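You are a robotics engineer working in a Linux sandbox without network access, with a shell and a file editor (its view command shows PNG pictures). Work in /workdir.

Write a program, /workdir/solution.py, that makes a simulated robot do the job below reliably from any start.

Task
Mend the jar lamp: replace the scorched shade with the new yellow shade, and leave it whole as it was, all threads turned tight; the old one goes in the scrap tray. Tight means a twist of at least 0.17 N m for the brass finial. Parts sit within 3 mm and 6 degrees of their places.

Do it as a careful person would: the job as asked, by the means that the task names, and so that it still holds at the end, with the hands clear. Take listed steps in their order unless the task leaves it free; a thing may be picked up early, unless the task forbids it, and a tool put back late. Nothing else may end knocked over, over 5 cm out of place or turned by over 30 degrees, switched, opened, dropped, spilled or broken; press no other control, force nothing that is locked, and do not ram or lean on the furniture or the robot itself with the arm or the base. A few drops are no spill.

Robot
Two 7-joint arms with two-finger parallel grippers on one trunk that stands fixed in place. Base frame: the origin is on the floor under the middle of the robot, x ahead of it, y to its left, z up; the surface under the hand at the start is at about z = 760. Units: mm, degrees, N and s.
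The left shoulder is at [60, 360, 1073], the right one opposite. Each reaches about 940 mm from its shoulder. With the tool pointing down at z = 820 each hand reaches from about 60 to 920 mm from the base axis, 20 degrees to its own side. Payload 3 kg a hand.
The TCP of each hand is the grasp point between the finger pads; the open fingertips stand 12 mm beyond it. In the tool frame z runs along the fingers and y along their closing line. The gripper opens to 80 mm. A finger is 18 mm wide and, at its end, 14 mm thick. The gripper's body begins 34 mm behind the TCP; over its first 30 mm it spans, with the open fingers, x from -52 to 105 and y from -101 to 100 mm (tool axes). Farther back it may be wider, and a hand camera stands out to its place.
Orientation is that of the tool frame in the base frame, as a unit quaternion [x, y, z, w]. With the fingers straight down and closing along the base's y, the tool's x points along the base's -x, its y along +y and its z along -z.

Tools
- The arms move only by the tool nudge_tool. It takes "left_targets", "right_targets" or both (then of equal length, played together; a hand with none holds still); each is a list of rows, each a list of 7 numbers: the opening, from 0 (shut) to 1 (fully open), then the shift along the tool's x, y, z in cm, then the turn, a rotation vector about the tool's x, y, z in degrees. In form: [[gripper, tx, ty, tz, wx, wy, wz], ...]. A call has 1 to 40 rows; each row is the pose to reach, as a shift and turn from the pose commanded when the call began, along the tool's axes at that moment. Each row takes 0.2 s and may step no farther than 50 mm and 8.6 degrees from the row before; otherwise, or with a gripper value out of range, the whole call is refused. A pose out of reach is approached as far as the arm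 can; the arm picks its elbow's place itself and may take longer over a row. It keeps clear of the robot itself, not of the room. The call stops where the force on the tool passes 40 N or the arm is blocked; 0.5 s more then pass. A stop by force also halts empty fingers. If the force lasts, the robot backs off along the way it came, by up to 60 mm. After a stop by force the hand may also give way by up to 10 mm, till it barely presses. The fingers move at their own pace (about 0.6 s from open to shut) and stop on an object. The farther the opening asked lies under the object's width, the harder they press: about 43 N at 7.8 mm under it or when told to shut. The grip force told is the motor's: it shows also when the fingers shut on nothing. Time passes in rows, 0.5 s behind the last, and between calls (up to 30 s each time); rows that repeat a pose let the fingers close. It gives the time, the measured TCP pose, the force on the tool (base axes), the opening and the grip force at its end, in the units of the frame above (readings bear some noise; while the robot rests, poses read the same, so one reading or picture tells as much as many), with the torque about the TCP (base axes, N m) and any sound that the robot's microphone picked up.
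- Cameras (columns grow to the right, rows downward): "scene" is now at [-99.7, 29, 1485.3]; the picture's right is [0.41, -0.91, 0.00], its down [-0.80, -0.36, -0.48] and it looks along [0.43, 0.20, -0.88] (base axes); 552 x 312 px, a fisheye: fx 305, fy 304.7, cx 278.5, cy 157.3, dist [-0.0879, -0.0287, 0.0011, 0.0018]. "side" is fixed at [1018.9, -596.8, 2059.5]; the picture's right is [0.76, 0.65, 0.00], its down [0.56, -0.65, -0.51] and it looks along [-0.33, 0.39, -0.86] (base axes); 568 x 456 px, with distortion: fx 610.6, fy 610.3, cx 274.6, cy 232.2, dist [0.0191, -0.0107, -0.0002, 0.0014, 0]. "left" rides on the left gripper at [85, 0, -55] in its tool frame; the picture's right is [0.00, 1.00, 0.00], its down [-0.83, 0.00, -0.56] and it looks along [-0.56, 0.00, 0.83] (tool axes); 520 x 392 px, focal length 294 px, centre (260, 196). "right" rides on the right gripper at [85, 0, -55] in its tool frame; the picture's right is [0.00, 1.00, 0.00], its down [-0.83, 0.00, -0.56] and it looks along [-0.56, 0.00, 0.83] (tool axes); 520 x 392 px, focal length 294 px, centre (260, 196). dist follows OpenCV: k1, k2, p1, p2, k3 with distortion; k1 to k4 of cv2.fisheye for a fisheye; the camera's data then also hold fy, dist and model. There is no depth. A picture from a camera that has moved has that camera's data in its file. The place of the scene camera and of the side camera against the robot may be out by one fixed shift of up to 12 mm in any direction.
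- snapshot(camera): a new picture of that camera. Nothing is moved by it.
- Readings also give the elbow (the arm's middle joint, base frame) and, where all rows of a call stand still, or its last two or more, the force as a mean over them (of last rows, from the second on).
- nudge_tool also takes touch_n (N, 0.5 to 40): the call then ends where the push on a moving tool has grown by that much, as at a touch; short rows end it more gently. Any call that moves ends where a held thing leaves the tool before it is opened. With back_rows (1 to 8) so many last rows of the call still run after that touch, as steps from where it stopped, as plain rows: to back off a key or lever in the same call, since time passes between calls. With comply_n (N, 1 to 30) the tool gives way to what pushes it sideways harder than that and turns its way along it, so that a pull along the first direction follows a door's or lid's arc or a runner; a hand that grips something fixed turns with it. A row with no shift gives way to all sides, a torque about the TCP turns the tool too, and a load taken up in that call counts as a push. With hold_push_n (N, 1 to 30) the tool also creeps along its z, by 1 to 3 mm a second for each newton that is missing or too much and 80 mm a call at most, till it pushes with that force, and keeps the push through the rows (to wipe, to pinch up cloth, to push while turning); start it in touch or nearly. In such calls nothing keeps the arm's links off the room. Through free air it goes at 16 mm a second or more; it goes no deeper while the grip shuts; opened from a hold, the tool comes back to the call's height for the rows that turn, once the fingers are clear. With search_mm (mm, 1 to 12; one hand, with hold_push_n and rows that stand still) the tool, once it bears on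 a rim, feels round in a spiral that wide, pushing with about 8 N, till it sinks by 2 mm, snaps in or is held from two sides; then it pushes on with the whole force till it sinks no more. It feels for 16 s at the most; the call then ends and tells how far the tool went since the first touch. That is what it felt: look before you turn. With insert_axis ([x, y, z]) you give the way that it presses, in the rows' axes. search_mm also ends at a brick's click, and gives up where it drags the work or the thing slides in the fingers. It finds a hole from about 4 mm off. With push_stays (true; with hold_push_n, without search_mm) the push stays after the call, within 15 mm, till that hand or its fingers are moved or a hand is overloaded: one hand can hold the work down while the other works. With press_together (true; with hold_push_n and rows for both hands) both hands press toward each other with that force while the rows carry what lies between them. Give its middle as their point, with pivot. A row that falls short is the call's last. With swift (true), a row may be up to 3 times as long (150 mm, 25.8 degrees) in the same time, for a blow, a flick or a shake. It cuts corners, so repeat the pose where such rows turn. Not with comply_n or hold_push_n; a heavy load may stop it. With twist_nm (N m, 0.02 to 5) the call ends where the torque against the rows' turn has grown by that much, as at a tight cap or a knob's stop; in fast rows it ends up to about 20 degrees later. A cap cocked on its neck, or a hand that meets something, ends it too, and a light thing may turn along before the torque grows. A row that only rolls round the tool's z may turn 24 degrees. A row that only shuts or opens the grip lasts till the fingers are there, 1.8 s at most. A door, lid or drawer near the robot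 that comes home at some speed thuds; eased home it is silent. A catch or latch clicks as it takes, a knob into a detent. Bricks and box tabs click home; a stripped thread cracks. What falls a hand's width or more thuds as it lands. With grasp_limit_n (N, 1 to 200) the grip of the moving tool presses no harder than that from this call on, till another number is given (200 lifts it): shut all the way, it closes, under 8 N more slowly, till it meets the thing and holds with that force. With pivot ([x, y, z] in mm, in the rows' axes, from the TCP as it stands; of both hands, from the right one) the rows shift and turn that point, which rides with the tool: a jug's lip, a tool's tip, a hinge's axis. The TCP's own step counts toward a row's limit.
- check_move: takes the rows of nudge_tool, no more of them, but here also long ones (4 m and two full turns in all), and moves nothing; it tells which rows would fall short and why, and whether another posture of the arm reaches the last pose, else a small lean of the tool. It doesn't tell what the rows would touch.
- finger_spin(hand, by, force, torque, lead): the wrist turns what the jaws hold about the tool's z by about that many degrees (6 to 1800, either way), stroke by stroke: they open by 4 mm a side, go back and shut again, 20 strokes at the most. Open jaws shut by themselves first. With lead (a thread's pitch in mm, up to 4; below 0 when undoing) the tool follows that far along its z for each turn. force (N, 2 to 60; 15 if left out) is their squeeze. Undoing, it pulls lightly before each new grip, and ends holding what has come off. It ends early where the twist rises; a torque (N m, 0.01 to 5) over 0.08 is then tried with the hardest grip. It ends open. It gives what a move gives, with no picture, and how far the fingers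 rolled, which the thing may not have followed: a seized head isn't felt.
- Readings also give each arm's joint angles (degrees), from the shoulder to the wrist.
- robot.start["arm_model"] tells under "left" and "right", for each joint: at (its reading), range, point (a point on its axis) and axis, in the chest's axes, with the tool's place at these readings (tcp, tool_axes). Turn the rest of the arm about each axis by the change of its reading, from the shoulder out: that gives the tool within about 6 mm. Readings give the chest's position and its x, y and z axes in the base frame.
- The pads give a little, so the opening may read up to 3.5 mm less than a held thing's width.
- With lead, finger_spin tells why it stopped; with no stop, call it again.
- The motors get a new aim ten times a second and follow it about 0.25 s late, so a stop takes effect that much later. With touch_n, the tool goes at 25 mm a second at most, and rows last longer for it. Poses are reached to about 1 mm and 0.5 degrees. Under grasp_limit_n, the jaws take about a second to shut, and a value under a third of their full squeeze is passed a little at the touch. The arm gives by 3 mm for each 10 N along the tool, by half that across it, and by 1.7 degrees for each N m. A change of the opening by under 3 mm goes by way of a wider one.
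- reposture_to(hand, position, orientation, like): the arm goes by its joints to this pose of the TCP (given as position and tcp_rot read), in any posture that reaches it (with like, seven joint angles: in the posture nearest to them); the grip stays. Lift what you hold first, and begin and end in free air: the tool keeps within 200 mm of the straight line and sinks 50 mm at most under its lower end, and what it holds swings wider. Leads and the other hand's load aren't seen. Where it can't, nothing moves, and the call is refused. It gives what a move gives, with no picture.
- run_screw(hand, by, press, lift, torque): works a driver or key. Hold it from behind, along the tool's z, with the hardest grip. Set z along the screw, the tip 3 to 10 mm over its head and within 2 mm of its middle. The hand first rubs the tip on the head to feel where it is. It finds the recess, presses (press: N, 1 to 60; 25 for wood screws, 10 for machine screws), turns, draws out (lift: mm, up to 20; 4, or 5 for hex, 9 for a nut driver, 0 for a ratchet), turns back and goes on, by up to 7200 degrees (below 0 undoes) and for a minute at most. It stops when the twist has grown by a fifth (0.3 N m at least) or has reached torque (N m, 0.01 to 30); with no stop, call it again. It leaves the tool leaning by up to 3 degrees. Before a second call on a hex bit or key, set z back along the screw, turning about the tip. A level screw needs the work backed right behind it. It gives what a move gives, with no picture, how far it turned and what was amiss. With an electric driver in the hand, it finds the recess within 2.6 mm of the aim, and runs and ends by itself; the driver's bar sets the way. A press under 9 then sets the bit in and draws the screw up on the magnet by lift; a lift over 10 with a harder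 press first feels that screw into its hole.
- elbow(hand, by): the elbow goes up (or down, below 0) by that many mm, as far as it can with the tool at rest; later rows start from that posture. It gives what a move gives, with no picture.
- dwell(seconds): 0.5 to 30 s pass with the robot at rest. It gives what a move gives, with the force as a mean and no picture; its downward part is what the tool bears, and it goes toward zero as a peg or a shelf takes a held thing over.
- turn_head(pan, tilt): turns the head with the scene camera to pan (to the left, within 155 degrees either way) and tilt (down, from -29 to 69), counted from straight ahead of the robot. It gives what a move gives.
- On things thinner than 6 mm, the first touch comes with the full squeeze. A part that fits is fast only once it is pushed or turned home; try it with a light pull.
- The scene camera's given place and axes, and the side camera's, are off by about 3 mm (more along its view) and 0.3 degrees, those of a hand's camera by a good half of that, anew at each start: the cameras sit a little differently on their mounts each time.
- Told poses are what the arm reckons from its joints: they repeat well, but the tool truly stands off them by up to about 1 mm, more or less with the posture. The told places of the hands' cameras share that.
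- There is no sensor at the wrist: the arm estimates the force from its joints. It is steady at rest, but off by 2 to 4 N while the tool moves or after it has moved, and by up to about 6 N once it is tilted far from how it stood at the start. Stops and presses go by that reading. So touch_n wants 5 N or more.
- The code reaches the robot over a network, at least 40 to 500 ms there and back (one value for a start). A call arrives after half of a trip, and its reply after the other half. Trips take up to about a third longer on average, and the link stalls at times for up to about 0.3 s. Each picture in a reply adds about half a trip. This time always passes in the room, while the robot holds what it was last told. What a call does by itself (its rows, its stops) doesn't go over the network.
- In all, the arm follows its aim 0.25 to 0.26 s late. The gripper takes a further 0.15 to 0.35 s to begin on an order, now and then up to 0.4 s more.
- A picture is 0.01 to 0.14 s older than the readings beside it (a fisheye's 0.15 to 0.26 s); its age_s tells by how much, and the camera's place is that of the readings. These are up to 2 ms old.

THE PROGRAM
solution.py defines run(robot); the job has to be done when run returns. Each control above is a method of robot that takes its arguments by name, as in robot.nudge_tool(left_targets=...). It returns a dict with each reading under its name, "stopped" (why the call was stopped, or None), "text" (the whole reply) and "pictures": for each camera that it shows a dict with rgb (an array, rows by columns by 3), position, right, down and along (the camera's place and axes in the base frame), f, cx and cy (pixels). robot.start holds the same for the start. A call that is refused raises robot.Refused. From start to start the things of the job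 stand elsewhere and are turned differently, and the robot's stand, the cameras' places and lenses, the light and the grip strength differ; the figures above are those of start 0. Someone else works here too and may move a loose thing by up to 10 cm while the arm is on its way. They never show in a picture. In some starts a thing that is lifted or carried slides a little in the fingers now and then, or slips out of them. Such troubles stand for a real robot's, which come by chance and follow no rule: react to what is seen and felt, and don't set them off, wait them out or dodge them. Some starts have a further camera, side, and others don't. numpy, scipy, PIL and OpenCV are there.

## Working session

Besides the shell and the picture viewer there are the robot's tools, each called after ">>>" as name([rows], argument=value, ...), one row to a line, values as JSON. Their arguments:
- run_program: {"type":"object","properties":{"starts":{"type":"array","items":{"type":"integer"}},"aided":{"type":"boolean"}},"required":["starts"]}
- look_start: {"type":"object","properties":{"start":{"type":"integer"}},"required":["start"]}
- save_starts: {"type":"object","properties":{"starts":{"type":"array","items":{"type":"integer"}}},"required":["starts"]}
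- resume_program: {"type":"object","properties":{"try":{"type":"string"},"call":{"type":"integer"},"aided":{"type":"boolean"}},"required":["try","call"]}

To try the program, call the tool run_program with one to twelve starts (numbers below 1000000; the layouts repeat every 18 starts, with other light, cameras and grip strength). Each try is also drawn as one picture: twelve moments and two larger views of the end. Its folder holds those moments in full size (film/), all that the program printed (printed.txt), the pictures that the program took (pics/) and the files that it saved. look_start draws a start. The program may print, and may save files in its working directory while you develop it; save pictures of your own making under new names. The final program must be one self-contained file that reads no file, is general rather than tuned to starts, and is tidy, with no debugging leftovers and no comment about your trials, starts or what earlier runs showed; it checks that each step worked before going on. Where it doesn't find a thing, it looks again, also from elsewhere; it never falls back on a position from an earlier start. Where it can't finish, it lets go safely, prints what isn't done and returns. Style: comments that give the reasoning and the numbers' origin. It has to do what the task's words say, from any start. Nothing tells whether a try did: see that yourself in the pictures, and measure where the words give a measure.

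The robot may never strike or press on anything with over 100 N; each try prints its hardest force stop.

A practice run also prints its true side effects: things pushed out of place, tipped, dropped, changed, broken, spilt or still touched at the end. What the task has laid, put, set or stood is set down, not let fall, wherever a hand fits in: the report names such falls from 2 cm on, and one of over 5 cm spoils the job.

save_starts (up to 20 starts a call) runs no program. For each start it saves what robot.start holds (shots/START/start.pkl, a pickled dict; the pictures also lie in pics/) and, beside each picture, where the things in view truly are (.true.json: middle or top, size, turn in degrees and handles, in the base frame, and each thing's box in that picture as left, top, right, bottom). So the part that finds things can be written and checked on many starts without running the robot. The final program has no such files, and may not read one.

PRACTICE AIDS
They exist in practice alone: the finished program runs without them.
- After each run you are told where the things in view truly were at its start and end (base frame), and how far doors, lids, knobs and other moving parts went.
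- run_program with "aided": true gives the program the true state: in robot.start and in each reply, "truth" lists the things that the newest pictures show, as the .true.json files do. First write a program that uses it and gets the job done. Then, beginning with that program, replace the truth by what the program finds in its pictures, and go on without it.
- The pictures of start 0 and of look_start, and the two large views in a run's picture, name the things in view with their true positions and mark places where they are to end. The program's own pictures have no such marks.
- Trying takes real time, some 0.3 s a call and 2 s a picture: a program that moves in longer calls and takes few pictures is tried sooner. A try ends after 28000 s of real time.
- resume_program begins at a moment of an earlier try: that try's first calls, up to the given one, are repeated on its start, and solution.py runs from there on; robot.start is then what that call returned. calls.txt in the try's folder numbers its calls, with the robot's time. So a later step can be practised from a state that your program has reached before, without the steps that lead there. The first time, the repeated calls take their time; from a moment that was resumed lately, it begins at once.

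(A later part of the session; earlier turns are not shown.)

>>> run_program(starts=[200,201,202,203,204,205,206,207,208,209], aided=true)

```text
start 200: the program ran to its end; ended at 789 s after 590 calls; force stops 0; side effects: none; picture: runs/025_start200/film.png
truly, at the start (base frame, mm): blue jar lamp middle [553.0, 173.0, 849.0], turned -56.0 degrees; yellow shade middle [507.0, 404.0, 805.0], turned -95.0 degrees; brass finial middle [553.0, 173.0, 944.0], turned -56.0 degrees; scorched shade middle [553.0, 173.0, 890.0], turned -56.0 degrees; scrap tray top [543.0, -253.0, 764.0], turned -82.0 degrees
truly, at the end (base frame, mm): blue jar lamp middle [554.0, 174.0, 849.0], turned 161.0 degrees; yellow shade middle [555.0, 175.0, 890.0], turned -177.0 degrees; brass finial middle [554.0, 174.0, 944.0], turned 40.0 degrees; scorched shade middle [544.0, -252.0, 809.0], turned 90.0 degrees; scrap tray top [543.0, -253.0, 764.0], turned -82.0 degrees
truly, parts that move: peg lever turns from 0 (shut) to 15 (open) degrees: 7.3 at the start, 7.3 to 7.3 on the way, 7.3 at the end; peg lever turns from 0 (shut) to 15 (open) degrees: 7.3 at the start, 7.3 to 7.3 on the way, 7.3 at the end; peg lever turns from 0 (shut) to 15 (open) degrees: -0 at the start, -0 to -0 on the way, -0 at the end; peg lever turns from 0 (shut) to 15 (open) degrees: -0 at the start, -0 to -0 on the way, -0 at the end; peg lever turns from 0 (shut) to 15 (open) degrees: 7.3 at the start, 7.3 to 7.3 on the way, 7.3 at the end; peg lever turns from 0 (shut) to 15 (open) degrees: -0 at the start, -0 to -0 on the way, -0 at the end; peg lever turns from 0 (shut) to 15 (open) degrees: -0 at the start, -0 to -0 on the way, -0 at the end; peg lever turns from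 0 (shut) to 15 (open) degrees: -0 at the start, -0 to -0 on the way, -0 at the end
faults [('finial', 1, 1)]
Done: find the lamp, the yellow shade and the tray.
Setback: the finial has left the fingers.
Done: take the finial off.
Done: put the scorched shade in the tray.
Done: seat the yellow shade on the lamp.
Setback: the lamp is not as it was a moment ago.
Setback: the lamp is not as it was a moment ago.
Setback: the lamp is not as it was a moment ago.
The finial stood a twist of 0.35 N m.
Done: screw the finial on tight.
Done: check the lamp.
calls 590 views 76 t 788.8

start 201: the program ran to its end; ended at 705 s after 490 calls; force stops 0; side effects: none; picture: runs/025_start201/film.png
truly, at the start (base frame, mm): blue jar lamp middle [505.0, 131.0, 849.0], turned -95.0 degrees; yellow shade middle [607.0, 375.0, 805.0], turned -32.0 degrees; brass finial middle [505.0, 131.0, 944.0], turned -95.0 degrees; scorched shade middle [505.0, 131.0, 890.0], turned -95.0 degrees; scrap tray top [575.0, -190.0, 764.0], turned -113.0 degrees; clothes peg middle [907.0, 11.0, 910.0], turned 16.0 degrees; peg lever middle [912.0, 6.0, 907.0], turned to 7.3 degrees (shut 0.0, open 15.0)
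truly, at the end (base frame, mm): blue jar lamp middle [504.0, 132.0, 849.0], turned 119.0 degrees; yellow shade middle [504.0, 132.0, 890.0], turned 141.0 degrees; brass finial middle [504.0, 132.0, 944.0], turned 63.0 degrees; scorched shade middle [577.0, -191.0, 809.0], turned 90.0 degrees; scrap tray top [575.0, -190.0, 764.0], turned -113.0 degrees
truly, parts that move: peg lever turns from 0 (shut) to 15 (open) degrees: 7.3 at the start, -0 to 7.3 on the way, -0 at the end; peg lever turns from 0 (shut) to 15 (open) degrees: 7.3 at the start, 7.3 to 7.3 on the way, 7.3 at the end; peg lever turns from 0 (shut) to 15 (open) degrees: -0 at the start, -0 to -0 on the way, -0 at the end; peg lever turns from 0 (shut) to 15 (open) degrees: 7.3 at the start, 7.3 to 7.3 on the way, 7.3 at the end; peg lever turns from 0 (shut) to 15 (open) degrees: -0 at the start, -0 to -0 on the way, -0 at the end; peg lever turns from 0 (shut) to 15 (open) degrees: -0 at the start, -0 to -0 on the way, -0 at the end; peg lever turns from 0 (shut) to 15 (open) degrees: -0 at the start, -0 to -0 on the way, -0 at the end; peg lever turns from 0 (shut) to 15 (open) degrees: -0 at the start, -0 to -0 on the way, -0 at the end
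faults [('finial', 1, 1)]
Done: find the lamp, the yellow shade and the tray.
Setback: the finial has left the fingers.
Done: take the finial off.
Done: put the scorched shade in the tray.
Done: seat the yellow shade on the lamp.
The finial stood a twist of 0.34 N m.
Done: screw the finial on tight.
Done: check the lamp.
calls 490 views 69 t 704.5

start 202: the program ran to its end; ended at 650 s after 453 calls; force stops 0; side effects: none; picture: runs/025_start202/film.png
truly, at the start (base frame, mm): blue jar lamp middle [637.0, 214.0, 849.0], turned -110.0 degrees; yellow shade middle [673.0, 424.0, 805.0], turned -96.0 degrees; brass finial middle [637.0, 214.0, 944.0], turned -110.0 degrees; scorched shade middle [637.0, 214.0, 890.0], turned -110.0 degrees; scrap tray top [691.0, -210.0, 764.0], turned -75.0 degrees
truly, at the end (base frame, mm): blue jar lamp middle [636.0, 215.0, 849.0], turned -111.0 degrees; yellow shade middle [635.0, 216.0, 890.0], turned -112.0 degrees; brass finial middle [636.0, 215.0, 944.0], turned 94.0 degrees; scorched shade middle [693.0, -210.0, 809.0], turned 90.0 degrees; scrap tray top [691.0, -210.0, 764.0], turned -75.0 degrees
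truly, parts that move: peg lever turns from 0 (shut) to 15 (open) degrees: 7.3 at the start, 7.3 to 7.3 on the way, 7.3 at the end; peg lever turns from 0 (shut) to 15 (open) degrees: 7.3 at the start, 7.3 to 7.3 on the way, 7.3 at the end; peg lever turns from 0 (shut) to 15 (open) degrees: -0 at the start, -0 to -0 on the way, -0 at the end; peg lever turns from 0 (shut) to 15 (open) degrees: -0 at the start, -0 to -0 on the way, -0 at the end; peg lever turns from 0 (shut) to 15 (open) degrees: -0 at the start, -0 to -0 on the way, -0 at the end; peg lever turns from 0 (shut) to 15 (open) degrees: -0 at the start, -0 to -0 on the way, -0 at the end; peg lever turns from 0 (shut) to 15 (open) degrees: -0 at the start, -0 to -0 on the way, -0 at the end; peg lever turns from 0 (shut) to 15 (open) degrees: 7.3 at the start, 7.3 to 7.3 on the way, 7.3 at the end
faults [('finial', 2, 3)]
Done: find the lamp, the yellow shade and the tray.
Done: take the finial off.
Done: put the scorched shade in the tray.
Done: seat the yellow shade on the lamp.
Setback: the finial has left the fingers.
The finial stood a twist of 0.36 N m.
Done: screw the finial on tight.
Done: check the lamp.
calls 453 views 65 t 650.4

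start 203: the program ran to its end; ended at 647 s after 538 calls; force stops 0; side effects: none; picture: runs/025_start203/film.png
truly, at the start (base frame, mm): blue jar lamp middle [631.0, 14.0, 849.0], turned -109.0 degrees; yellow shade middle [584.0, 277.0, 805.0], turned 73.0 degrees; brass finial middle [631.0, 14.0, 944.0], turned -109.0 degrees; scorched shade middle [631.0, 14.0, 890.0], turned -109.0 degrees; scrap tray top [604.0, -232.0, 764.0], turned -168.0 degrees; scrap tray middle [604.0, -232.0, 780.0], turned -168.0 degrees; nozzle cap middle [972.0, 143.0, 934.0], turned -63.0 degrees; tucking tool middle [786.0, 118.0, 765.0], turned -65.0 degrees; double-sided tape roll middle [800.0, 320.0, 766.0], turned -90.0 degrees; glue nozzle middle [972.0, 143.0, 919.0], turned -63.0 degrees
truly, at the end (base frame, mm): blue jar lamp middle [631.0, 14.0, 849.0], turned -110.0 degrees; yellow shade middle [629.0, 14.0, 890.0], turned 9.0 degrees; brass finial middle [631.0, 14.0, 944.0], turned 73.0 degrees; scorched shade middle [604.0, -233.0, 809.0], turned -150.0 degrees; scrap tray top [604.0, -232.0, 764.0], turned -168.0 degrees
truly, parts that move: peg lever turns from 0 (shut) to 15 (open) degrees: 7.3 at the start, 7.3 to 7.3 on the way, 7.3 at the end; peg lever turns from 0 (shut) to 15 (open) degrees: 7.3 at the start, 7.3 to 7.3 on the way, 7.3 at the end; peg lever turns from 0 (shut) to 15 (open) degrees: -0 at the start, -0 to -0 on the way, -0 at the end; peg lever turns from 0 (shut) to 15 (open) degrees: -0 at the start, -0 to -0 on the way, -0 at the end; peg lever turns from 0 (shut) to 15 (open) degrees: -0 at the start, -0 to -0 on the way, -0 at the end; peg lever turns from 0 (shut) to 15 (open) degrees: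 -0 at the start, -0 to -0 on the way, -0 at the end; peg lever turns from 0 (shut) to 15 (open) degrees: -0 at the start, -0 to -0 on the way, -0 at the end
faults [('finial', 2, 4)]
Done: find the lamp, the yellow shade and the tray.
Done: take the finial off.
Done: put the scorched shade in the tray.
Done: seat the yellow shade on the lamp.
Setback: the finial has left the fingers.
Setback: the lamp is not as it was a moment ago.
The finial stood a twist of 0.31 N m.
Done: screw the finial on tight.
Done: check the lamp.
calls 538 views 71 t 647.2

start 204: the program ran to its end; ended at 722 s after 489 calls; force stops 0; side effects: none; picture: runs/025_start204/film.png
truly, at the start (base frame, mm): blue jar lamp middle [583.0, 39.0, 849.0], turned -164.0 degrees; yellow shade middle [546.0, 240.0, 805.0], turned -119.0 degrees; brass finial middle [583.0, 39.0, 944.0], turned -164.0 degrees; scorched shade middle [583.0, 39.0, 890.0], turned -164.0 degrees; scrap tray top [592.0, -289.0, 764.0], turned -71.0 degrees; tucking tool middle [786.0, 218.0, 765.0], turned -65.0 degrees; scrap tray middle [592.0, -289.0, 780.0], turned -71.0 degrees; clothes peg middle [962.0, -191.0, 939.0], turned 26.0 degrees; peg lever middle [963.0, -185.0, 934.0], turned to 7.3 degrees (shut 0.0, open 15.0); nozzle cap middle [972.0, 243.0, 934.0], turned -63.0 degrees; glue nozzle middle [972.0, 243.0, 919.0], turned -63.0 degrees; clothes peg middle [764.0, -330.0, 765.0], turned 60.0 degrees; peg lever middle [771.0, -330.0, 765.0], turned to -0.0 degrees (shut 0.0, open 15.0); clothes peg middle [769.0, -175.0, 765.0], turned 78.0 degrees; double-sided tape roll middle [800.0, 420.0, 766.0], turned -90.0 degrees; peg lever middle [776.0, -173.0, 765.0], turned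 to -0.0 degrees (shut 0.0, open 15.0)
truly, at the end (base frame, mm): blue jar lamp middle [585.0, 37.0, 849.0], turned -163.0 degrees; yellow shade middle [585.0, 38.0, 890.0], turned -166.0 degrees; brass finial middle [585.0, 37.0, 944.0], turned 78.0 degrees; scorched shade middle [590.0, -289.0, 809.0], turned 90.0 degrees; scrap tray top [592.0, -289.0, 764.0], turned -71.0 degrees
truly, parts that move: peg lever turns from 0 (shut) to 15 (open) degrees: 7.3 at the start, 7.3 to 7.3 on the way, 7.3 at the end; peg lever turns from 0 (shut) to 15 (open) degrees: -0 at the start, -0 to -0 on the way, -0 at the end; peg lever turns from 0 (shut) to 15 (open) degrees: -0 at the start, -0 to -0 on the way, -0 at the end; peg lever turns from 0 (shut) to 15 (open) degrees: 7.3 at the start, 7.3 to 7.3 on the way, 7.3 at the end; peg lever turns from 0 (shut) to 15 (open) degrees: 7.3 at the start, 7.3 to 7.3 on the way, 7.3 at the end; peg lever turns from 0 (shut) to 15 (open) degrees: -0 at the start, -0 to -0 on the way, -0 at the end; peg lever turns from 0 (shut) to 15 (open) degrees: 7.3 at the start, 7.3 to 7.3 on the way, 7.3 at the end; peg lever turns from 0 (shut) to 15 (open) degrees: -0 at the start, -0 to -0 on the way, -0 at the end
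faults [('finial', 2, 4)]
Done: find the lamp, the yellow shade and the tray.
Done: take the finial off.
Done: put the scorched shade in the tray.
Setback: the yellow shade has been moved.
Done: seat the yellow shade on the lamp.
Setback: the finial has left the fingers.
The finial stood a twist of 0.29 N m.
Done: screw the finial on tight.
Done: check the lamp.
calls 489 views 65 t 721.6

start 205: the program ran to its end; ended at 548 s after 416 calls; force stops 0; side effects: none; picture: runs/025_start205/film.png
truly, at the start (base frame, mm): blue jar lamp middle [586.0, -64.0, 849.0], turned -143.0 degrees; yellow shade middle [618.0, 161.0, 805.0], turned -169.0 degrees; brass finial middle [586.0, -64.0, 944.0], turned -143.0 degrees; scorched shade middle [586.0, -64.0, 890.0], turned -143.0 degrees; scrap tray top [612.0, -307.0, 764.0], turned -86.0 degrees; scrap tray middle [612.0, -307.0, 780.0], turned -86.0 degrees
truly, at the end (base frame, mm): blue jar lamp middle [587.0, -66.0, 849.0], turned -139.0 degrees; yellow shade middle [588.0, -66.0, 890.0], turned 95.0 degrees; brass finial middle [587.0, -66.0, 944.0], turned 118.0 degrees; scorched shade middle [612.0, -311.0, 809.0], turned -29.0 degrees; scrap tray top [612.0, -307.0, 764.0], turned -86.0 degrees
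truly, parts that move: peg lever turns from 0 (shut) to 15 (open) degrees: -0 at the start, -0 to -0 on the way, -0 at the end; peg lever turns from 0 (shut) to 15 (open) degrees: 7.3 at the start, 7.3 to 7.3 on the way, 7.3 at the end; peg lever turns from 0 (shut) to 15 (open) degrees: 7.3 at the start, 7.3 to 7.3 on the way, 7.3 at the end; peg lever turns from 0 (shut) to 15 (open) degrees: -0 at the start, -0 to -0 on the way, -0 at the end; peg lever turns from 0 (shut) to 15 (open) degrees: 7.3 at the start, 7.3 to 7.3 on the way, 7.3 at the end; peg lever turns from 0 (shut) to 15 (open) degrees: -0 at the start, -0 to -0 on the way, -0 at the end; peg lever turns from 0 (shut) to 15 (open) degrees: -0 at the start, -0 to -0 on the way, -0 at the end; peg lever turns from 0 (shut) to 15 (open) degrees: -0 at the start, -0 to -0 on the way, -0 at the end
faults [('finial', 2, 3)]
Done: find the lamp, the yellow shade and the tray.
Done: take the finial off.
Done: put the scorched shade in the tray.
Done: seat the yellow shade on the lamp.
Setback: the finial has left the fingers.
The finial stood a twist of 0.39 N m.
Done: screw the finial on tight.
Done: check the lamp.
calls 416 views 54 t 547.8

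start 206: the program ran to its end; ended at 980 s after 654 calls; force stops 0; side effects: none; picture: runs/025_start206/film.png
truly, at the start (base frame, mm): blue jar lamp middle [696.0, -87.0, 849.0], turned -67.0 degrees; yellow shade middle [629.0, 116.0, 805.0], turned 24.0 degrees; brass finial middle [696.0, -87.0, 944.0], turned -67.0 degrees; scorched shade middle [696.0, -87.0, 890.0], turned -67.0 degrees; scrap tray top [669.0, -391.0, 764.0], turned -70.0 degrees; scrap tray middle [669.0, -391.0, 780.0], turned -70.0 degrees
truly, at the end (base frame, mm): blue jar lamp middle [691.0, -92.0, 849.0], turned -52.0 degrees; yellow shade middle [692.0, -93.0, 890.0], turned -69.0 degrees; brass finial middle [691.0, -92.0, 948.0], turned -24.0 degrees; scorched shade middle [666.0, -396.0, 809.0], turned -166.0 degrees; scrap tray top [670.0, -395.0, 764.0], turned -71.0 degrees
truly, parts that move: peg lever turns from 0 (shut) to 15 (open) degrees: -0 at the start, -0 to -0 on the way, -0 at the end; peg lever turns from 0 (shut) to 15 (open) degrees: 7.3 at the start, 7.3 to 7.3 on the way, 7.3 at the end; peg lever turns from 0 (shut) to 15 (open) degrees: -0 at the start, -0 to -0 on the way, -0 at the end; peg lever turns from 0 (shut) to 15 (open) degrees: 7.3 at the start, 7.3 to 7.3 on the way, 7.3 at the end; peg lever turns from 0 (shut) to 15 (open) degrees: -0 at the start, -0 to -0 on the way, -0 at the end; peg lever turns from 0 (shut) to 15 (open) degrees: -0 at the start, -0 to -0 on the way, -0 at the end; peg lever turns from 0 (shut) to 15 (open) degrees: -0 at the start, -0 to -0 on the way, -0 at the end; peg lever turns from 0 (shut) to 15 (open) degrees: 7.3 at the start, 7.3 to 7.3 on the way, 7.3 at the end
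faults [('finial', 2, 3)]
Done: find the lamp, the yellow shade and the tray.
Done: take the finial off.
Done: put the scorched shade in the tray.
Done: seat the yellow shade on the lamp.
Setback: the finial has left the fingers.
Setback: the finial is nowhere in sight.
Setback: the finial missed the stud.
Setback: the finial missed the stud.
Setback: the lamp is not as it was a moment ago.
Setback: the lamp is not as it was a moment ago.
Setback: the lamp is not as it was a moment ago.
Setback: the lamp is not as it was a moment ago.
Stopped, as the lamp is not as it was a moment ago. Not done: screw the finial on tight; check the lamp.
calls 654 views 100 t 979.9

start 207: the program ran to its end; ended at 863 s after 633 calls; force stops 0; side effects: none; picture: runs/025_start207/film.png
truly, at the start (base frame, mm): blue jar lamp middle [573.0, 141.0, 849.0], turned -101.0 degrees; yellow shade middle [569.0, 340.0, 805.0], turned -168.0 degrees; brass finial middle [573.0, 141.0, 944.0], turned -101.0 degrees; scorched shade middle [573.0, 141.0, 890.0], turned -101.0 degrees; scrap tray top [539.0, -321.0, 764.0], turned -121.0 degrees; clothes peg middle [857.0, 11.0, 910.0], turned 16.0 degrees; peg lever middle [862.0, 6.0, 907.0], turned to 7.3 degrees (shut 0.0, open 15.0); clothes peg middle [913.0, -141.0, 939.0], turned 26.0 degrees; peg lever middle [914.0, -135.0, 934.0], turned to 7.3 degrees (shut 0.0, open 15.0); peg lever middle [858.0, 16.0, 847.0], turned to 7.3 degrees (shut 0.0, open 15.0); clothes peg middle [853.0, 22.0, 846.0], turned 19.0 degrees; clothes peg middle [719.0, -125.0, 765.0], turned 78.0 degrees; front fabric margin middle [902.0, -69.0, 860.0], its own corners [[884.0, 5.0, 797.0], [886.0, 1.0, 794.0], [869.0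, -5.0, 793.0], [867.0, -1.0, 796.0]], 37% lying open; peg lever middle [726.0, -123.0, 765.0], turned to -0.0 degrees (shut 0.0, open 15.0)
truly, at the end (base frame, mm): blue jar lamp middle [571.0, 142.0, 849.0], turned 112.0 degrees; yellow shade middle [571.0, 142.0, 890.0], turned 136.0 degrees; brass finial middle [571.0, 142.0, 944.0], turned -39.0 degrees; scorched shade middle [536.0, -320.0, 809.0], turned -150.0 degrees; scrap tray top [539.0, -321.0, 764.0], turned -121.0 degrees
truly, parts that move: peg lever turns from 0 (shut) to 15 (open) degrees: 7.3 at the start, 7.3 to 7.3 on the way, 7.3 at the end; peg lever turns from 0 (shut) to 15 (open) degrees: 7.3 at the start, 7.3 to 7.3 on the way, 7.3 at the end; peg lever turns from 0 (shut) to 15 (open) degrees: 7.3 at the start, 7.3 to 7.3 on the way, 7.3 at the end; peg lever turns from 0 (shut) to 15 (open) degrees: -0 at the start, -0 to -0 on the way, -0 at the end; peg lever turns from 0 (shut) to 15 (open) degrees: -0 at the start, -0 to -0 on the way, -0 at the end; peg lever turns from 0 (shut) to 15 (open) degrees: -0 at the start, -0 to -0 on the way, -0 at the end; peg lever turns from 0 (shut) to 15 (open) degrees: -0 at the start, -0 to -0 on the way, -0 at the end; peg lever turns from 0 (shut) to 15 (open) degrees: -0 at the start, -0 to -0 on the way, -0 at the end
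faults [('finial', 1, 1)]
Done: find the lamp, the yellow shade and the tray.
Setback: the finial has left the fingers.
Done: take the finial off.
Done: put the scorched shade in the tray.
Done: seat the yellow shade on the lamp.
Setback: the lamp is not as it was a moment ago.
Setback: the lamp is not as it was a moment ago.
Setback: the lamp is not as it was a moment ago.
The finial stood a twist of 0.27 N m.
Done: screw the finial on tight.
Done: check the lamp.
calls 633 views 91 t 862.4

start 208: the program ran to its end; ended at 654 s after 470 calls; force stops 0; side effects: none; picture: runs/025_start208/film.png
truly, at the start (base frame, mm): blue jar lamp middle [757.0, 16.0, 849.0], turned -125.0 degrees; yellow shade middle [675.0, 332.0, 805.0], turned -139.0 degrees; brass finial middle [757.0, 16.0, 944.0], turned -125.0 degrees; scorched shade middle [757.0, 16.0, 890.0], turned -125.0 degrees; scrap tray top [679.0, -191.0, 764.0], turned -88.0 degrees; scrap tray middle [679.0, -191.0, 780.0], turned -88.0 degrees
truly, at the end (base frame, mm): blue jar lamp middle [760.0, 16.0, 849.0], turned -126.0 degrees; yellow shade middle [761.0, 15.0, 890.0], turned 110.0 degrees; brass finial middle [760.0, 16.0, 944.0], turned -155.0 degrees; scorched shade middle [678.0, -193.0, 809.0], turned 90.0 degrees; scrap tray top [679.0, -191.0, 764.0], turned -88.0 degrees
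truly, parts that move: peg lever turns from 0 (shut) to 15 (open) degrees: 7.3 at the start, 7.3 to 7.3 on the way, 7.3 at the end; peg lever turns from 0 (shut) to 15 (open) degrees: 7.3 at the start, 7.3 to 7.3 on the way, 7.3 at the end; peg lever turns from 0 (shut) to 15 (open) degrees: -0 at the start, -0 to -0 on the way, -0 at the end; peg lever turns from 0 (shut) to 15 (open) degrees: -0 at the start, -0 to -0 on the way, -0 at the end; peg lever turns from 0 (shut) to 15 (open) degrees: 7.3 at the start, 7.3 to 7.3 on the way, 7.3 at the end; peg lever turns from 0 (shut) to 15 (open) degrees: -0 at the start, -0 to -0 on the way, -0 at the end; peg lever turns from 0 (shut) to 15 (open) degrees: -0 at the start, -0 to -0 on the way, -0 at the end; peg lever turns from 0 (shut) to 15 (open) degrees: -0 at the start, -0 to -0 on the way, -0 at the end
faults [('finial', 2, 4)]
Done: find the lamp, the yellow shade and the tray.
Done: take the finial off.
Done: put the scorched shade in the tray.
Done: seat the yellow shade on the lamp.
Setback: the finial has left the fingers.
Setback: the lamp is not as it was a moment ago.
The finial stood a twist of 0.38 N m.
Done: screw the finial on tight.
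Done: check the lamp.
calls 470 views 66 t 653.4

start 209: the program ran to its end; ended at 615 s after 470 calls; force stops 0; side effects: none; picture: runs/025_start209/film.png
truly, at the start (base frame, mm): blue jar lamp middle [615.0, 48.0, 849.0], turned -98.0 degrees; yellow shade middle [651.0, 369.0, 805.0], turned 132.0 degrees; brass finial middle [615.0, 48.0, 944.0], turned -98.0 degrees; scorched shade middle [615.0, 48.0, 890.0], turned -98.0 degrees; scrap tray top [651.0, -291.0, 764.0], turned -75.0 degrees
truly, at the end (base frame, mm): blue jar lamp middle [617.0, 47.0, 849.0], turned -97.0 degrees; yellow shade middle [616.0, 47.0, 890.0], turned 20.0 degrees; brass finial middle [617.0, 47.0, 944.0], turned -25.0 degrees; scorched shade middle [652.0, -289.0, 809.0], turned -30.0 degrees; scrap tray top [651.0, -291.0, 764.0], turned -75.0 degrees
truly, parts that move: peg lever turns from 0 (shut) to 15 (open) degrees: -0 at the start, -0 to -0 on the way, -0 at the end; peg lever turns from 0 (shut) to 15 (open) degrees: 7.3 at the start, 7.3 to 7.3 on the way, 7.3 at the end; peg lever turns from 0 (shut) to 15 (open) degrees: 7.3 at the start, 7.3 to 7.3 on the way, 7.3 at the end; peg lever turns from 0 (shut) to 15 (open) degrees: -0 at the start, -0 to -0 on the way, -0 at the end; peg lever turns from 0 (shut) to 15 (open) degrees: -0 at the start, -0 to -0 on the way, -0 at the end; peg lever turns from 0 (shut) to 15 (open) degrees: -0 at the start, -0 to -0 on the way, -0 at the end; peg lever turns from 0 (shut) to 15 (open) degrees: -0 at the start, -0 to -0 on the way, -0 at the end; peg lever turns from 0 (shut) to 15 (open) degrees: -0 at the start, -0 to -0 on the way, -0 at the end
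faults [('finial', 2, 3)]
Done: find the lamp, the yellow shade and the tray.
Done: take the finial off.
Done: put the scorched shade in the tray.
Done: seat the yellow shade on the lamp.
Setback: the finial has left the fingers.
The finial stood a twist of 0.27 N m.
Done: screw the finial on tight.
Done: check the lamp.
calls 470 views 65 t 614.9
```

```bash
cd /workdir && ls && ls runs | tail -30 && cat build.sh && wc -l src/*.py
```

```text
build.sh
dev
pics
runs
shots
solution.py
src
start0
v
022_start17
023_start0
023_start10
023_start12
023_start13
023_start14
023_start16
023_start17
023_start2
023_start4
024_start101
024_start102
024_start103
024_start105
024_start107
024_start108
024_start110
024_start114
024_start117
024_start119
025_start200
025_start201
025_start202
025_start203
025_start204
025_start205
025_start206
025_start207
025_start208
025_start209
#!/bin/bash
cd /workdir
if [ "$1" = dev ]; then cat src/[a-z]_*.py > solution.py; else cat src/[a-y]_*.py > solution.py; fi
python3 -c "import ast;ast.parse(open('solution.py').read())" && wc -l solution.py; python3 -m pyflakes solution.py 2>/dev/null
exit 0
  128 src/a_head.py
  489 src/b_vision.py
  240 src/c_arm.py
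  753 src/d_job.py
   87 src/z_debug.py
 1697 total
```

```bash
cd /workdir && cat src/a_head.py src/c_arm.py
```

```text
"""Mend the jar lamp: finial off, scorched shade to the tray, yellow shade on, finial tight.

Everything is found with the two hand cameras by fitting the outlines of the parts to the edges
in a picture. Every step begins with empty hands and a look, and ends with a look that checks it,
so a step that meets trouble (a thing moved, slid or slipped) can simply be begun again.

Lengths are in mm, angles in degrees, forces in N and torques in N m, all in the base frame.
"""
from dataclasses import dataclass
from functools import partial
from itertools import chain, product
from typing import NamedTuple

import cv2
import numpy as np
from scipy.spatial.transform import Rotation

# ---- The parts. Sizes are measured from pictures; only the table's height is given by the task.
TABLE = 760.0
SHADE_RADIUS, SHADE_HEIGHT = 71.0, 90.0
RIM_WIRE = 1.7                      # radius of the bound wire that forms either rim
SPOKE_WIRE = 1.5                    # radius of the three spokes
SPOKE_ENDS = ((12.0, -8.4), (69.3, -2.9))   # (radius, height under the top) at hub and at rim
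HUB_RADIUS, HUB_HOLE = 12.2, 3.5
HUB_TOP, HUB_BOTTOM = -8.6, -10.2   # under the shade's top
SADDLE_THICKNESS = 3.0              # the disc on the harp that the hub lies on; as wide as the hub
STUD_RADIUS, STUD_HEIGHT = 3.2, 14.0
LAMP_STEPS = ((54.0, 45.0), (40.0, 60.0), (32.0, 179.0))    # (radius, top): jar, shoulder, harp
NECK_PROFILE = ((8.0, 0.0), (8.0, 15.4))    # the finial, as (radius, height over its base)
HEAD_PROFILE = ((12.25, 15.4), (12.25, 29.3), (7.0, 33.3), (1.0, 35.4))
HEAD_WIDTH = 24.0                   # across the twelve flats
THREAD_PITCH, THREAD_TURNS = 1.0, 6.0
TRAY_HALF, TRAY_WALL, TRAY_HEIGHT, TRAY_FLOOR = 100.0, 5.0, 40.0, 4.0

# Heights of a shade's top where it can stand, and of the saddle.
ON_TABLE = TABLE + SHADE_HEIGHT
IN_TRAY = ON_TABLE + TRAY_FLOOR
ON_LAMP = TABLE + 175.0
SADDLE = ON_LAMP + HUB_BOTTOM

UP = np.array([0.0, 0.0, 1.0])


class Setback(Exception):
    """Something went wrong that a fresh attempt at the step may mend."""


class Hidden(Setback):
    """The loose finial cannot be seen, or cannot be got at."""


class GiveUp(Exception):
    """The job cannot go on."""


# ---- Geometry

def unit(v):
    return v / np.maximum(np.linalg.norm(v, axis=-1, keepdims=True), 1e-9)


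def wrap(angle, period=360.0):
    return (angle + period / 2) % period - period / 2


def turn(vector):
    return Rotation.from_rotvec(vector, degrees=True).as_matrix()


def turn_vector(matrix):
    return Rotation.from_matrix(matrix).as_rotvec(degrees=True)


def about_z(angle):
    return turn(angle * UP)


def heading(v):
    return float(np.degrees(np.arctan2(v[1], v[0])))


def apart(a, b):
    """Distance in plan."""
    return np.linalg.norm(np.asarray(a)[..., :2] - np.asarray(b)[..., :2], axis=-1)


def at_height(p, z):
    return np.array([p[0], p[1], z])


def box(xs, ys, zs):
    return np.stack(np.meshgrid(xs, ys, zs, indexing='ij'), -1).reshape(-1, 3).astype(float)


def square_grid(half, step, heights=(0.0,)):
    ticks = np.arange(-half, half + 1e-6, step)
    return box(ticks, ticks, heights)


class Pose(NamedTuple):
    """A frame: origin p, axes as the columns of R."""
    p: np.ndarray
    R: np.ndarray

    def __matmul__(self, other):
        return Pose(self.p + self.R @ other.p, self.R @ other.R)

    def inverse(self):
        return Pose(-self.R.T @ self.p, self.R.T)

    def place(self, points):
        return np.asarray(points) @ self.R.T + self.p

    def shifted(self, by):
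        return Pose(self.p + by, self.R)

    @property
    def yaw(self):
        return heading(self.R[:, 0])

    @property
    def tilt(self):
        return float(np.degrees(np.arccos(np.clip(self.R[2, 2], -1, 1))))


def upright(p, yaw=0.0):
    return Pose(np.array(p, float), about_z(yaw))



# ---- The arms. A hand's frame is the tool's, turned so that z points back from the fingertips
# and x the way its camera looks: with the fingers straight down, its pose is simply upright.

FLIP = np.diag([-1.0, 1.0, -1.0])
CAMERA_MOUNT = np.array([-85.0, 0.0, 55.0])
FULL_OPENING = 80.0
# From the arm model: the wrist's centre lies 207 mm over the TCP and 88 mm nearer the shoulder,
# and gets 719 mm from it at full stretch. The last joint turns 164 degrees either way.
WRIST_UP, WRIST_BACK, STRETCH, WRIST_RANGE = 207.0, 88.0, 717.0, 155.0
TOUCH = 6.0                         # N; the force reading wanders by up to 4 N on the move


def finger_pieces(width):
    """Both fingers as convex pieces: the pad's end, and the wider part behind it."""
    pieces = []
    for side in (-1, 1):
        def section(half, inner, outer, z):
            return box((-half, half), side * (width / 2 + np.array([inner, outer])), [z])
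        pieces += [np.vstack([section(10, 0, 15, -9), section(10, 0, 15, 10)]),
                   np.vstack([section(10, 4, 15, 8), section(12, 14, 30, 36)])]
    return pieces


# Points on the gripper, measured from pictures: its flat body, the block and the camera on either
# side of that, the flange, and the flange's lobe.
GRIPPER_POINTS = np.vstack([
    box((-21, 21), np.linspace(-101, 101, 15), [34]),
    box((-32, 32), np.linspace(-101, 101, 15), (70, 103)),
    box([52], (-18, 0, 18), (42, 82)),
    box([-88], (-22, 0, 22), [46]), box([-105], (-22, 0, 22), (60, 82)),
    lathe([(48, 107), (55, 160), (60, 220)]),
    box([88], (-25, 0, 25), (107, 135)) @ about_z(45).T])
WRIST_POINTS = lathe([(0, -65), (46, -46), (65, 0)])


class Hand:
    def __init__(self, robot, side, readings):
        self.robot, self.side, self.readings = robot, side, readings
        self.outward = 1 if side == 'left' else -1
        self.shoulder = np.array([60.0, 360.0 * self.outward, 1073.0])
        self.opening = FULL_OPENING
        self.mount, self.calibrated = CAMERA_MOUNT, False
        self.load = self.held = None        # the part that it carries, and its pose in the hand
        self.idle = np.zeros(4)             # what force and twist read with no load

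    def read(self, name):
        return self.readings[f'{self.side}_{name}']

    @property
    def pose(self):
        return Pose(np.array(self.read('position'), float),
                    Rotation.from_quat(self.read('tcp_rot')).as_matrix() @ FLIP)

    @property
    def width(self):
        return self.read('gripper_width')

    @property
    def strain(self):
        """The force on the hand and, last, the twist about the vertical."""
        return np.array([*self.read('force'), self.read('torque')[2]]) - self.idle

    # -- Reach

    def bearing(self, p):
        return heading(p - self.shoulder)

    def wrist(self, pose):
        """The last joint's angle from the middle of its range, at that pose."""
        return wrap(pose.yaw - self.bearing(pose.p) + 45 * self.outward)

    def above(self, p, wrist):
        """The upright pose at p with the last joint at that angle."""
        return upright(p, wrist + self.bearing(p) - 45 * self.outward)

    def wrist_centre(self, pose):
        shoulder = pose.inverse().place(self.shoulder)
        return pose.place(WRIST_UP * UP + WRIST_BACK * unit(at_height(shoulder, 0)))

    def body(self, pose, opening):
        """Points all over the hand and its wrist, at that pose."""
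        tips = box((-9, 9), np.array([0, 14, -opening, -opening - 14]) + opening / 2, [-12])
        return np.vstack([pose.place(np.vstack([GRIPPER_POINTS, tips, *finger_pieces(opening)])),
                          self.wrist_centre(pose) + WRIST_POINTS])

    def to_spare(self, pose):
        """How much farther out the hand could be, in that attitude and at that height."""
        arm = self.wrist_centre(pose) - self.shoulder
        return np.sqrt(max(STRETCH ** 2 - arm[2] ** 2, 0)) - np.hypot(*arm[:2])

    def reaches(self, pose, short=0.0):
        return self.to_spare(pose) >= -short and abs(self.wrist(pose)) <= WRIST_RANGE

    def nearest(self, pose):
        """The pose, drawn toward the shoulder as far as the reach demands."""
        outward = unit(at_height(pose.p - self.shoulder, 0))
        return pose.shifted(min(self.to_spare(pose), 0) * outward)

    # -- Moves. Each gives the reason why the robot stopped it, or None.

    def call(self, control, **arguments):
        try:
            self.readings.update(control(**arguments))
        except self.robot.Refused as refusal:
            raise Setback(f'a call was refused: {refusal}') from None
        # A spoke keeps the fingers 3 mm apart; on nothing they shut all the way.
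        stopped = self.readings['stopped']
        if self.load and (self.width < 1.2 or 'left the tool' in (stopped or '')):
            part, self.load = self.load, None
            part.pose, part.dropped = self.pose @ self.held, True
            raise Setback(f'the {part.name} has left the fingers')
        return stopped

    def rows(self, steps):
        """steps: (shift, turn vector) pairs in the hand's frame, from where it is now."""
        return {f'{self.side}_targets': [[self.opening / FULL_OPENING, *(FLIP @ shift / 10).tolist(),
                                          *(FLIP @ angle).tolist()] for shift, angle in steps]}

    def nudge(self, steps, **options):
        return self.call(self.robot.nudge_tool, **self.rows(steps), **options)

    def path(self, goal, pace):
        """Poses on a straight line, pace mm apart; the wrist turns the way its range allows."""
        start = self.pose
        sweep = (self.wrist(goal) + self.bearing(goal.p)
                 - self.wrist(start) - self.bearing(start.p))
        lean = turn_vector(start.R.T @ about_z(-sweep) @ goal.R)
        count = 1 + int(max(np.linalg.norm(goal.p - start.p) / pace,
                            (abs(sweep) + np.linalg.norm(lean)) / 7.5))
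        return [Pose(start.p + share * (goal.p - start.p),
                     about_z(share * sweep) @ start.R @ turn(share * lean))
                for share in np.arange(1, count + 1) / count]

    def steps_to(self, poses):
        steps = [self.pose.inverse() @ pose for pose in poses]
        return [(step.p, turn_vector(step.R)) for step in steps]

    def can_go(self, goal):
        """Asks the robot: a hand that leans far meets limits that reaches() doesn't know."""
        rows = self.rows(self.steps_to(self.path(goal, 40.0)[::-3][::-1]))
        return 'fall short' not in self.robot.check_move(**rows)['text']

    def move(self, goal, pace=40.0, **options):
        path = self.path(goal, pace)
        for first in range(0, len(path), 22):       # 22 rows stay under half a turn
            stopped = self.nudge(self.steps_to(path[first:first + 22]), **options)
            if stopped:
                return stopped
        return None

    def roll(self, angle, pace=23.0, after_lift=0.0, **options):
        """About its own z, pace degrees a row; counter-clockwise seen from above."""
        angles = np.linspace(0, angle, 1 + int(np.ceil(abs(angle) / pace)))[0 if after_lift else 1:]
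        return self.nudge([(after_lift * UP, part * UP) for part in angles], **options)

    def stay(self, rows=1, **options):
        return self.nudge([(0 * UP, 0 * UP)] * rows, **options)

    def rest(self, seconds=0.5):
        self.call(self.robot.dwell, seconds=seconds)

    def set_fingers(self, opening):
        if abs(opening - self.opening) > 1 or self.width < opening - 2:
            self.opening = opening
            self.stay()

    def tare(self):
        """The readings are off by a part that goes with the posture (up to 0.25 N m) and one that
        is new after every move (about 0.07 N m). The mean over some moves finds the first."""
        samples = []
        for _ in range(10):
            self.roll(-1)
            samples.append(self.strain)
        self.idle = self.idle + np.mean(samples, 0)

    def bear_down(self, angle=0.0):
        """Rolls by a small angle while it pushes what it grips onto the table, to keep that from
        turning along. Half of the grip force is as much as the pads carry besides a twist.
        A force from the side would rock a tall thing onto its edge, where it turns easily;
        so the hand gives way to that, by a little less than the arm's 0.15 mm a newton."""
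        aside = self.pose.R.T @ at_height(0.1 * self.strain, 0)
        self.nudge([(aside, share * angle * UP) for share in (1 / 3, 2 / 3, 1)], push_stays=True,
                   hold_push_n=float(np.clip(self.read('grip_force') / 2, 8, 18)))

    def ease_off(self):
        """Ends a push, which would else drive the hand down as the fingers open."""
        self.stay(3, hold_push_n=2)

    # -- Moves that must go through

    def go(self, goal, pace=40.0):
        """Through free air."""
        stopped = self.move(self.nearest(goal), pace)
        if stopped:
            raise Setback(f'the {self.side} hand was stopped: {stopped}')

    def go_exactly(self, goal, pace=15.0):
        """A move lands up to 1 mm off, differently each time; a poor landing is tried again."""
        for _ in range(3):
            self.go(goal, pace)
            if np.linalg.norm(self.nearest(goal).p - self.pose.p) < 0.8:
                break

    def rise(self, z, pace=25.0):
        if self.pose.p[2] < z - 2:
            self.go(Pose(at_height(self.pose.p, z), self.pose.R), pace)

    def feel_toward(self, goal, pace=5.0):
        """Slowly toward the goal, until something is touched; gives the distance that is left.
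        A stop is believed only if a second go gets no farther, as the reading has stray jumps."""
        goal, left = self.nearest(goal), np.inf
        for _ in range(5):
            stopped = self.move(goal, pace, touch_n=TOUCH)
            before, left = left, np.linalg.norm(goal.p - self.pose.p)
            if not stopped or left < 4 or before - left < 4:
                break
        return left

    # -- Its camera

    def look(self):
        self.rest()         # the arm goes on settling for a moment after a move
        pose = self.pose
        picture = self.robot.snapshot(camera=self.side)['pictures'][self.side]
        return View(picture, pose.place(self.mount),
                    [pose.place(piece) for piece in finger_pieces(self.width)])

    def correct_mount(self, hand_poses, sightings, true_z):
        """The camera sits some mm off its stated place. That error turns with the hand while
        a thing stays put, so sightings of one point from several sides tell the two apart."""
        design = np.vstack([np.c_[np.eye(2), -pose.R[:2, :2]] for pose in hand_poses])
        seen = np.array(sightings)
        solution = np.linalg.lstsq(design, seen[:, :2].ravel(), rcond=None)[0]
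        if np.abs(design @ solution - seen[:, :2].ravel()).max() > 1.0:
            raise Setback('the shade did not stay put while the camera was checked on it')
        self.mount = self.mount + [*solution[2:], true_z - seen[:, 2].mean()]
        self.calibrated = True
        return at_height(solution, true_z)
```

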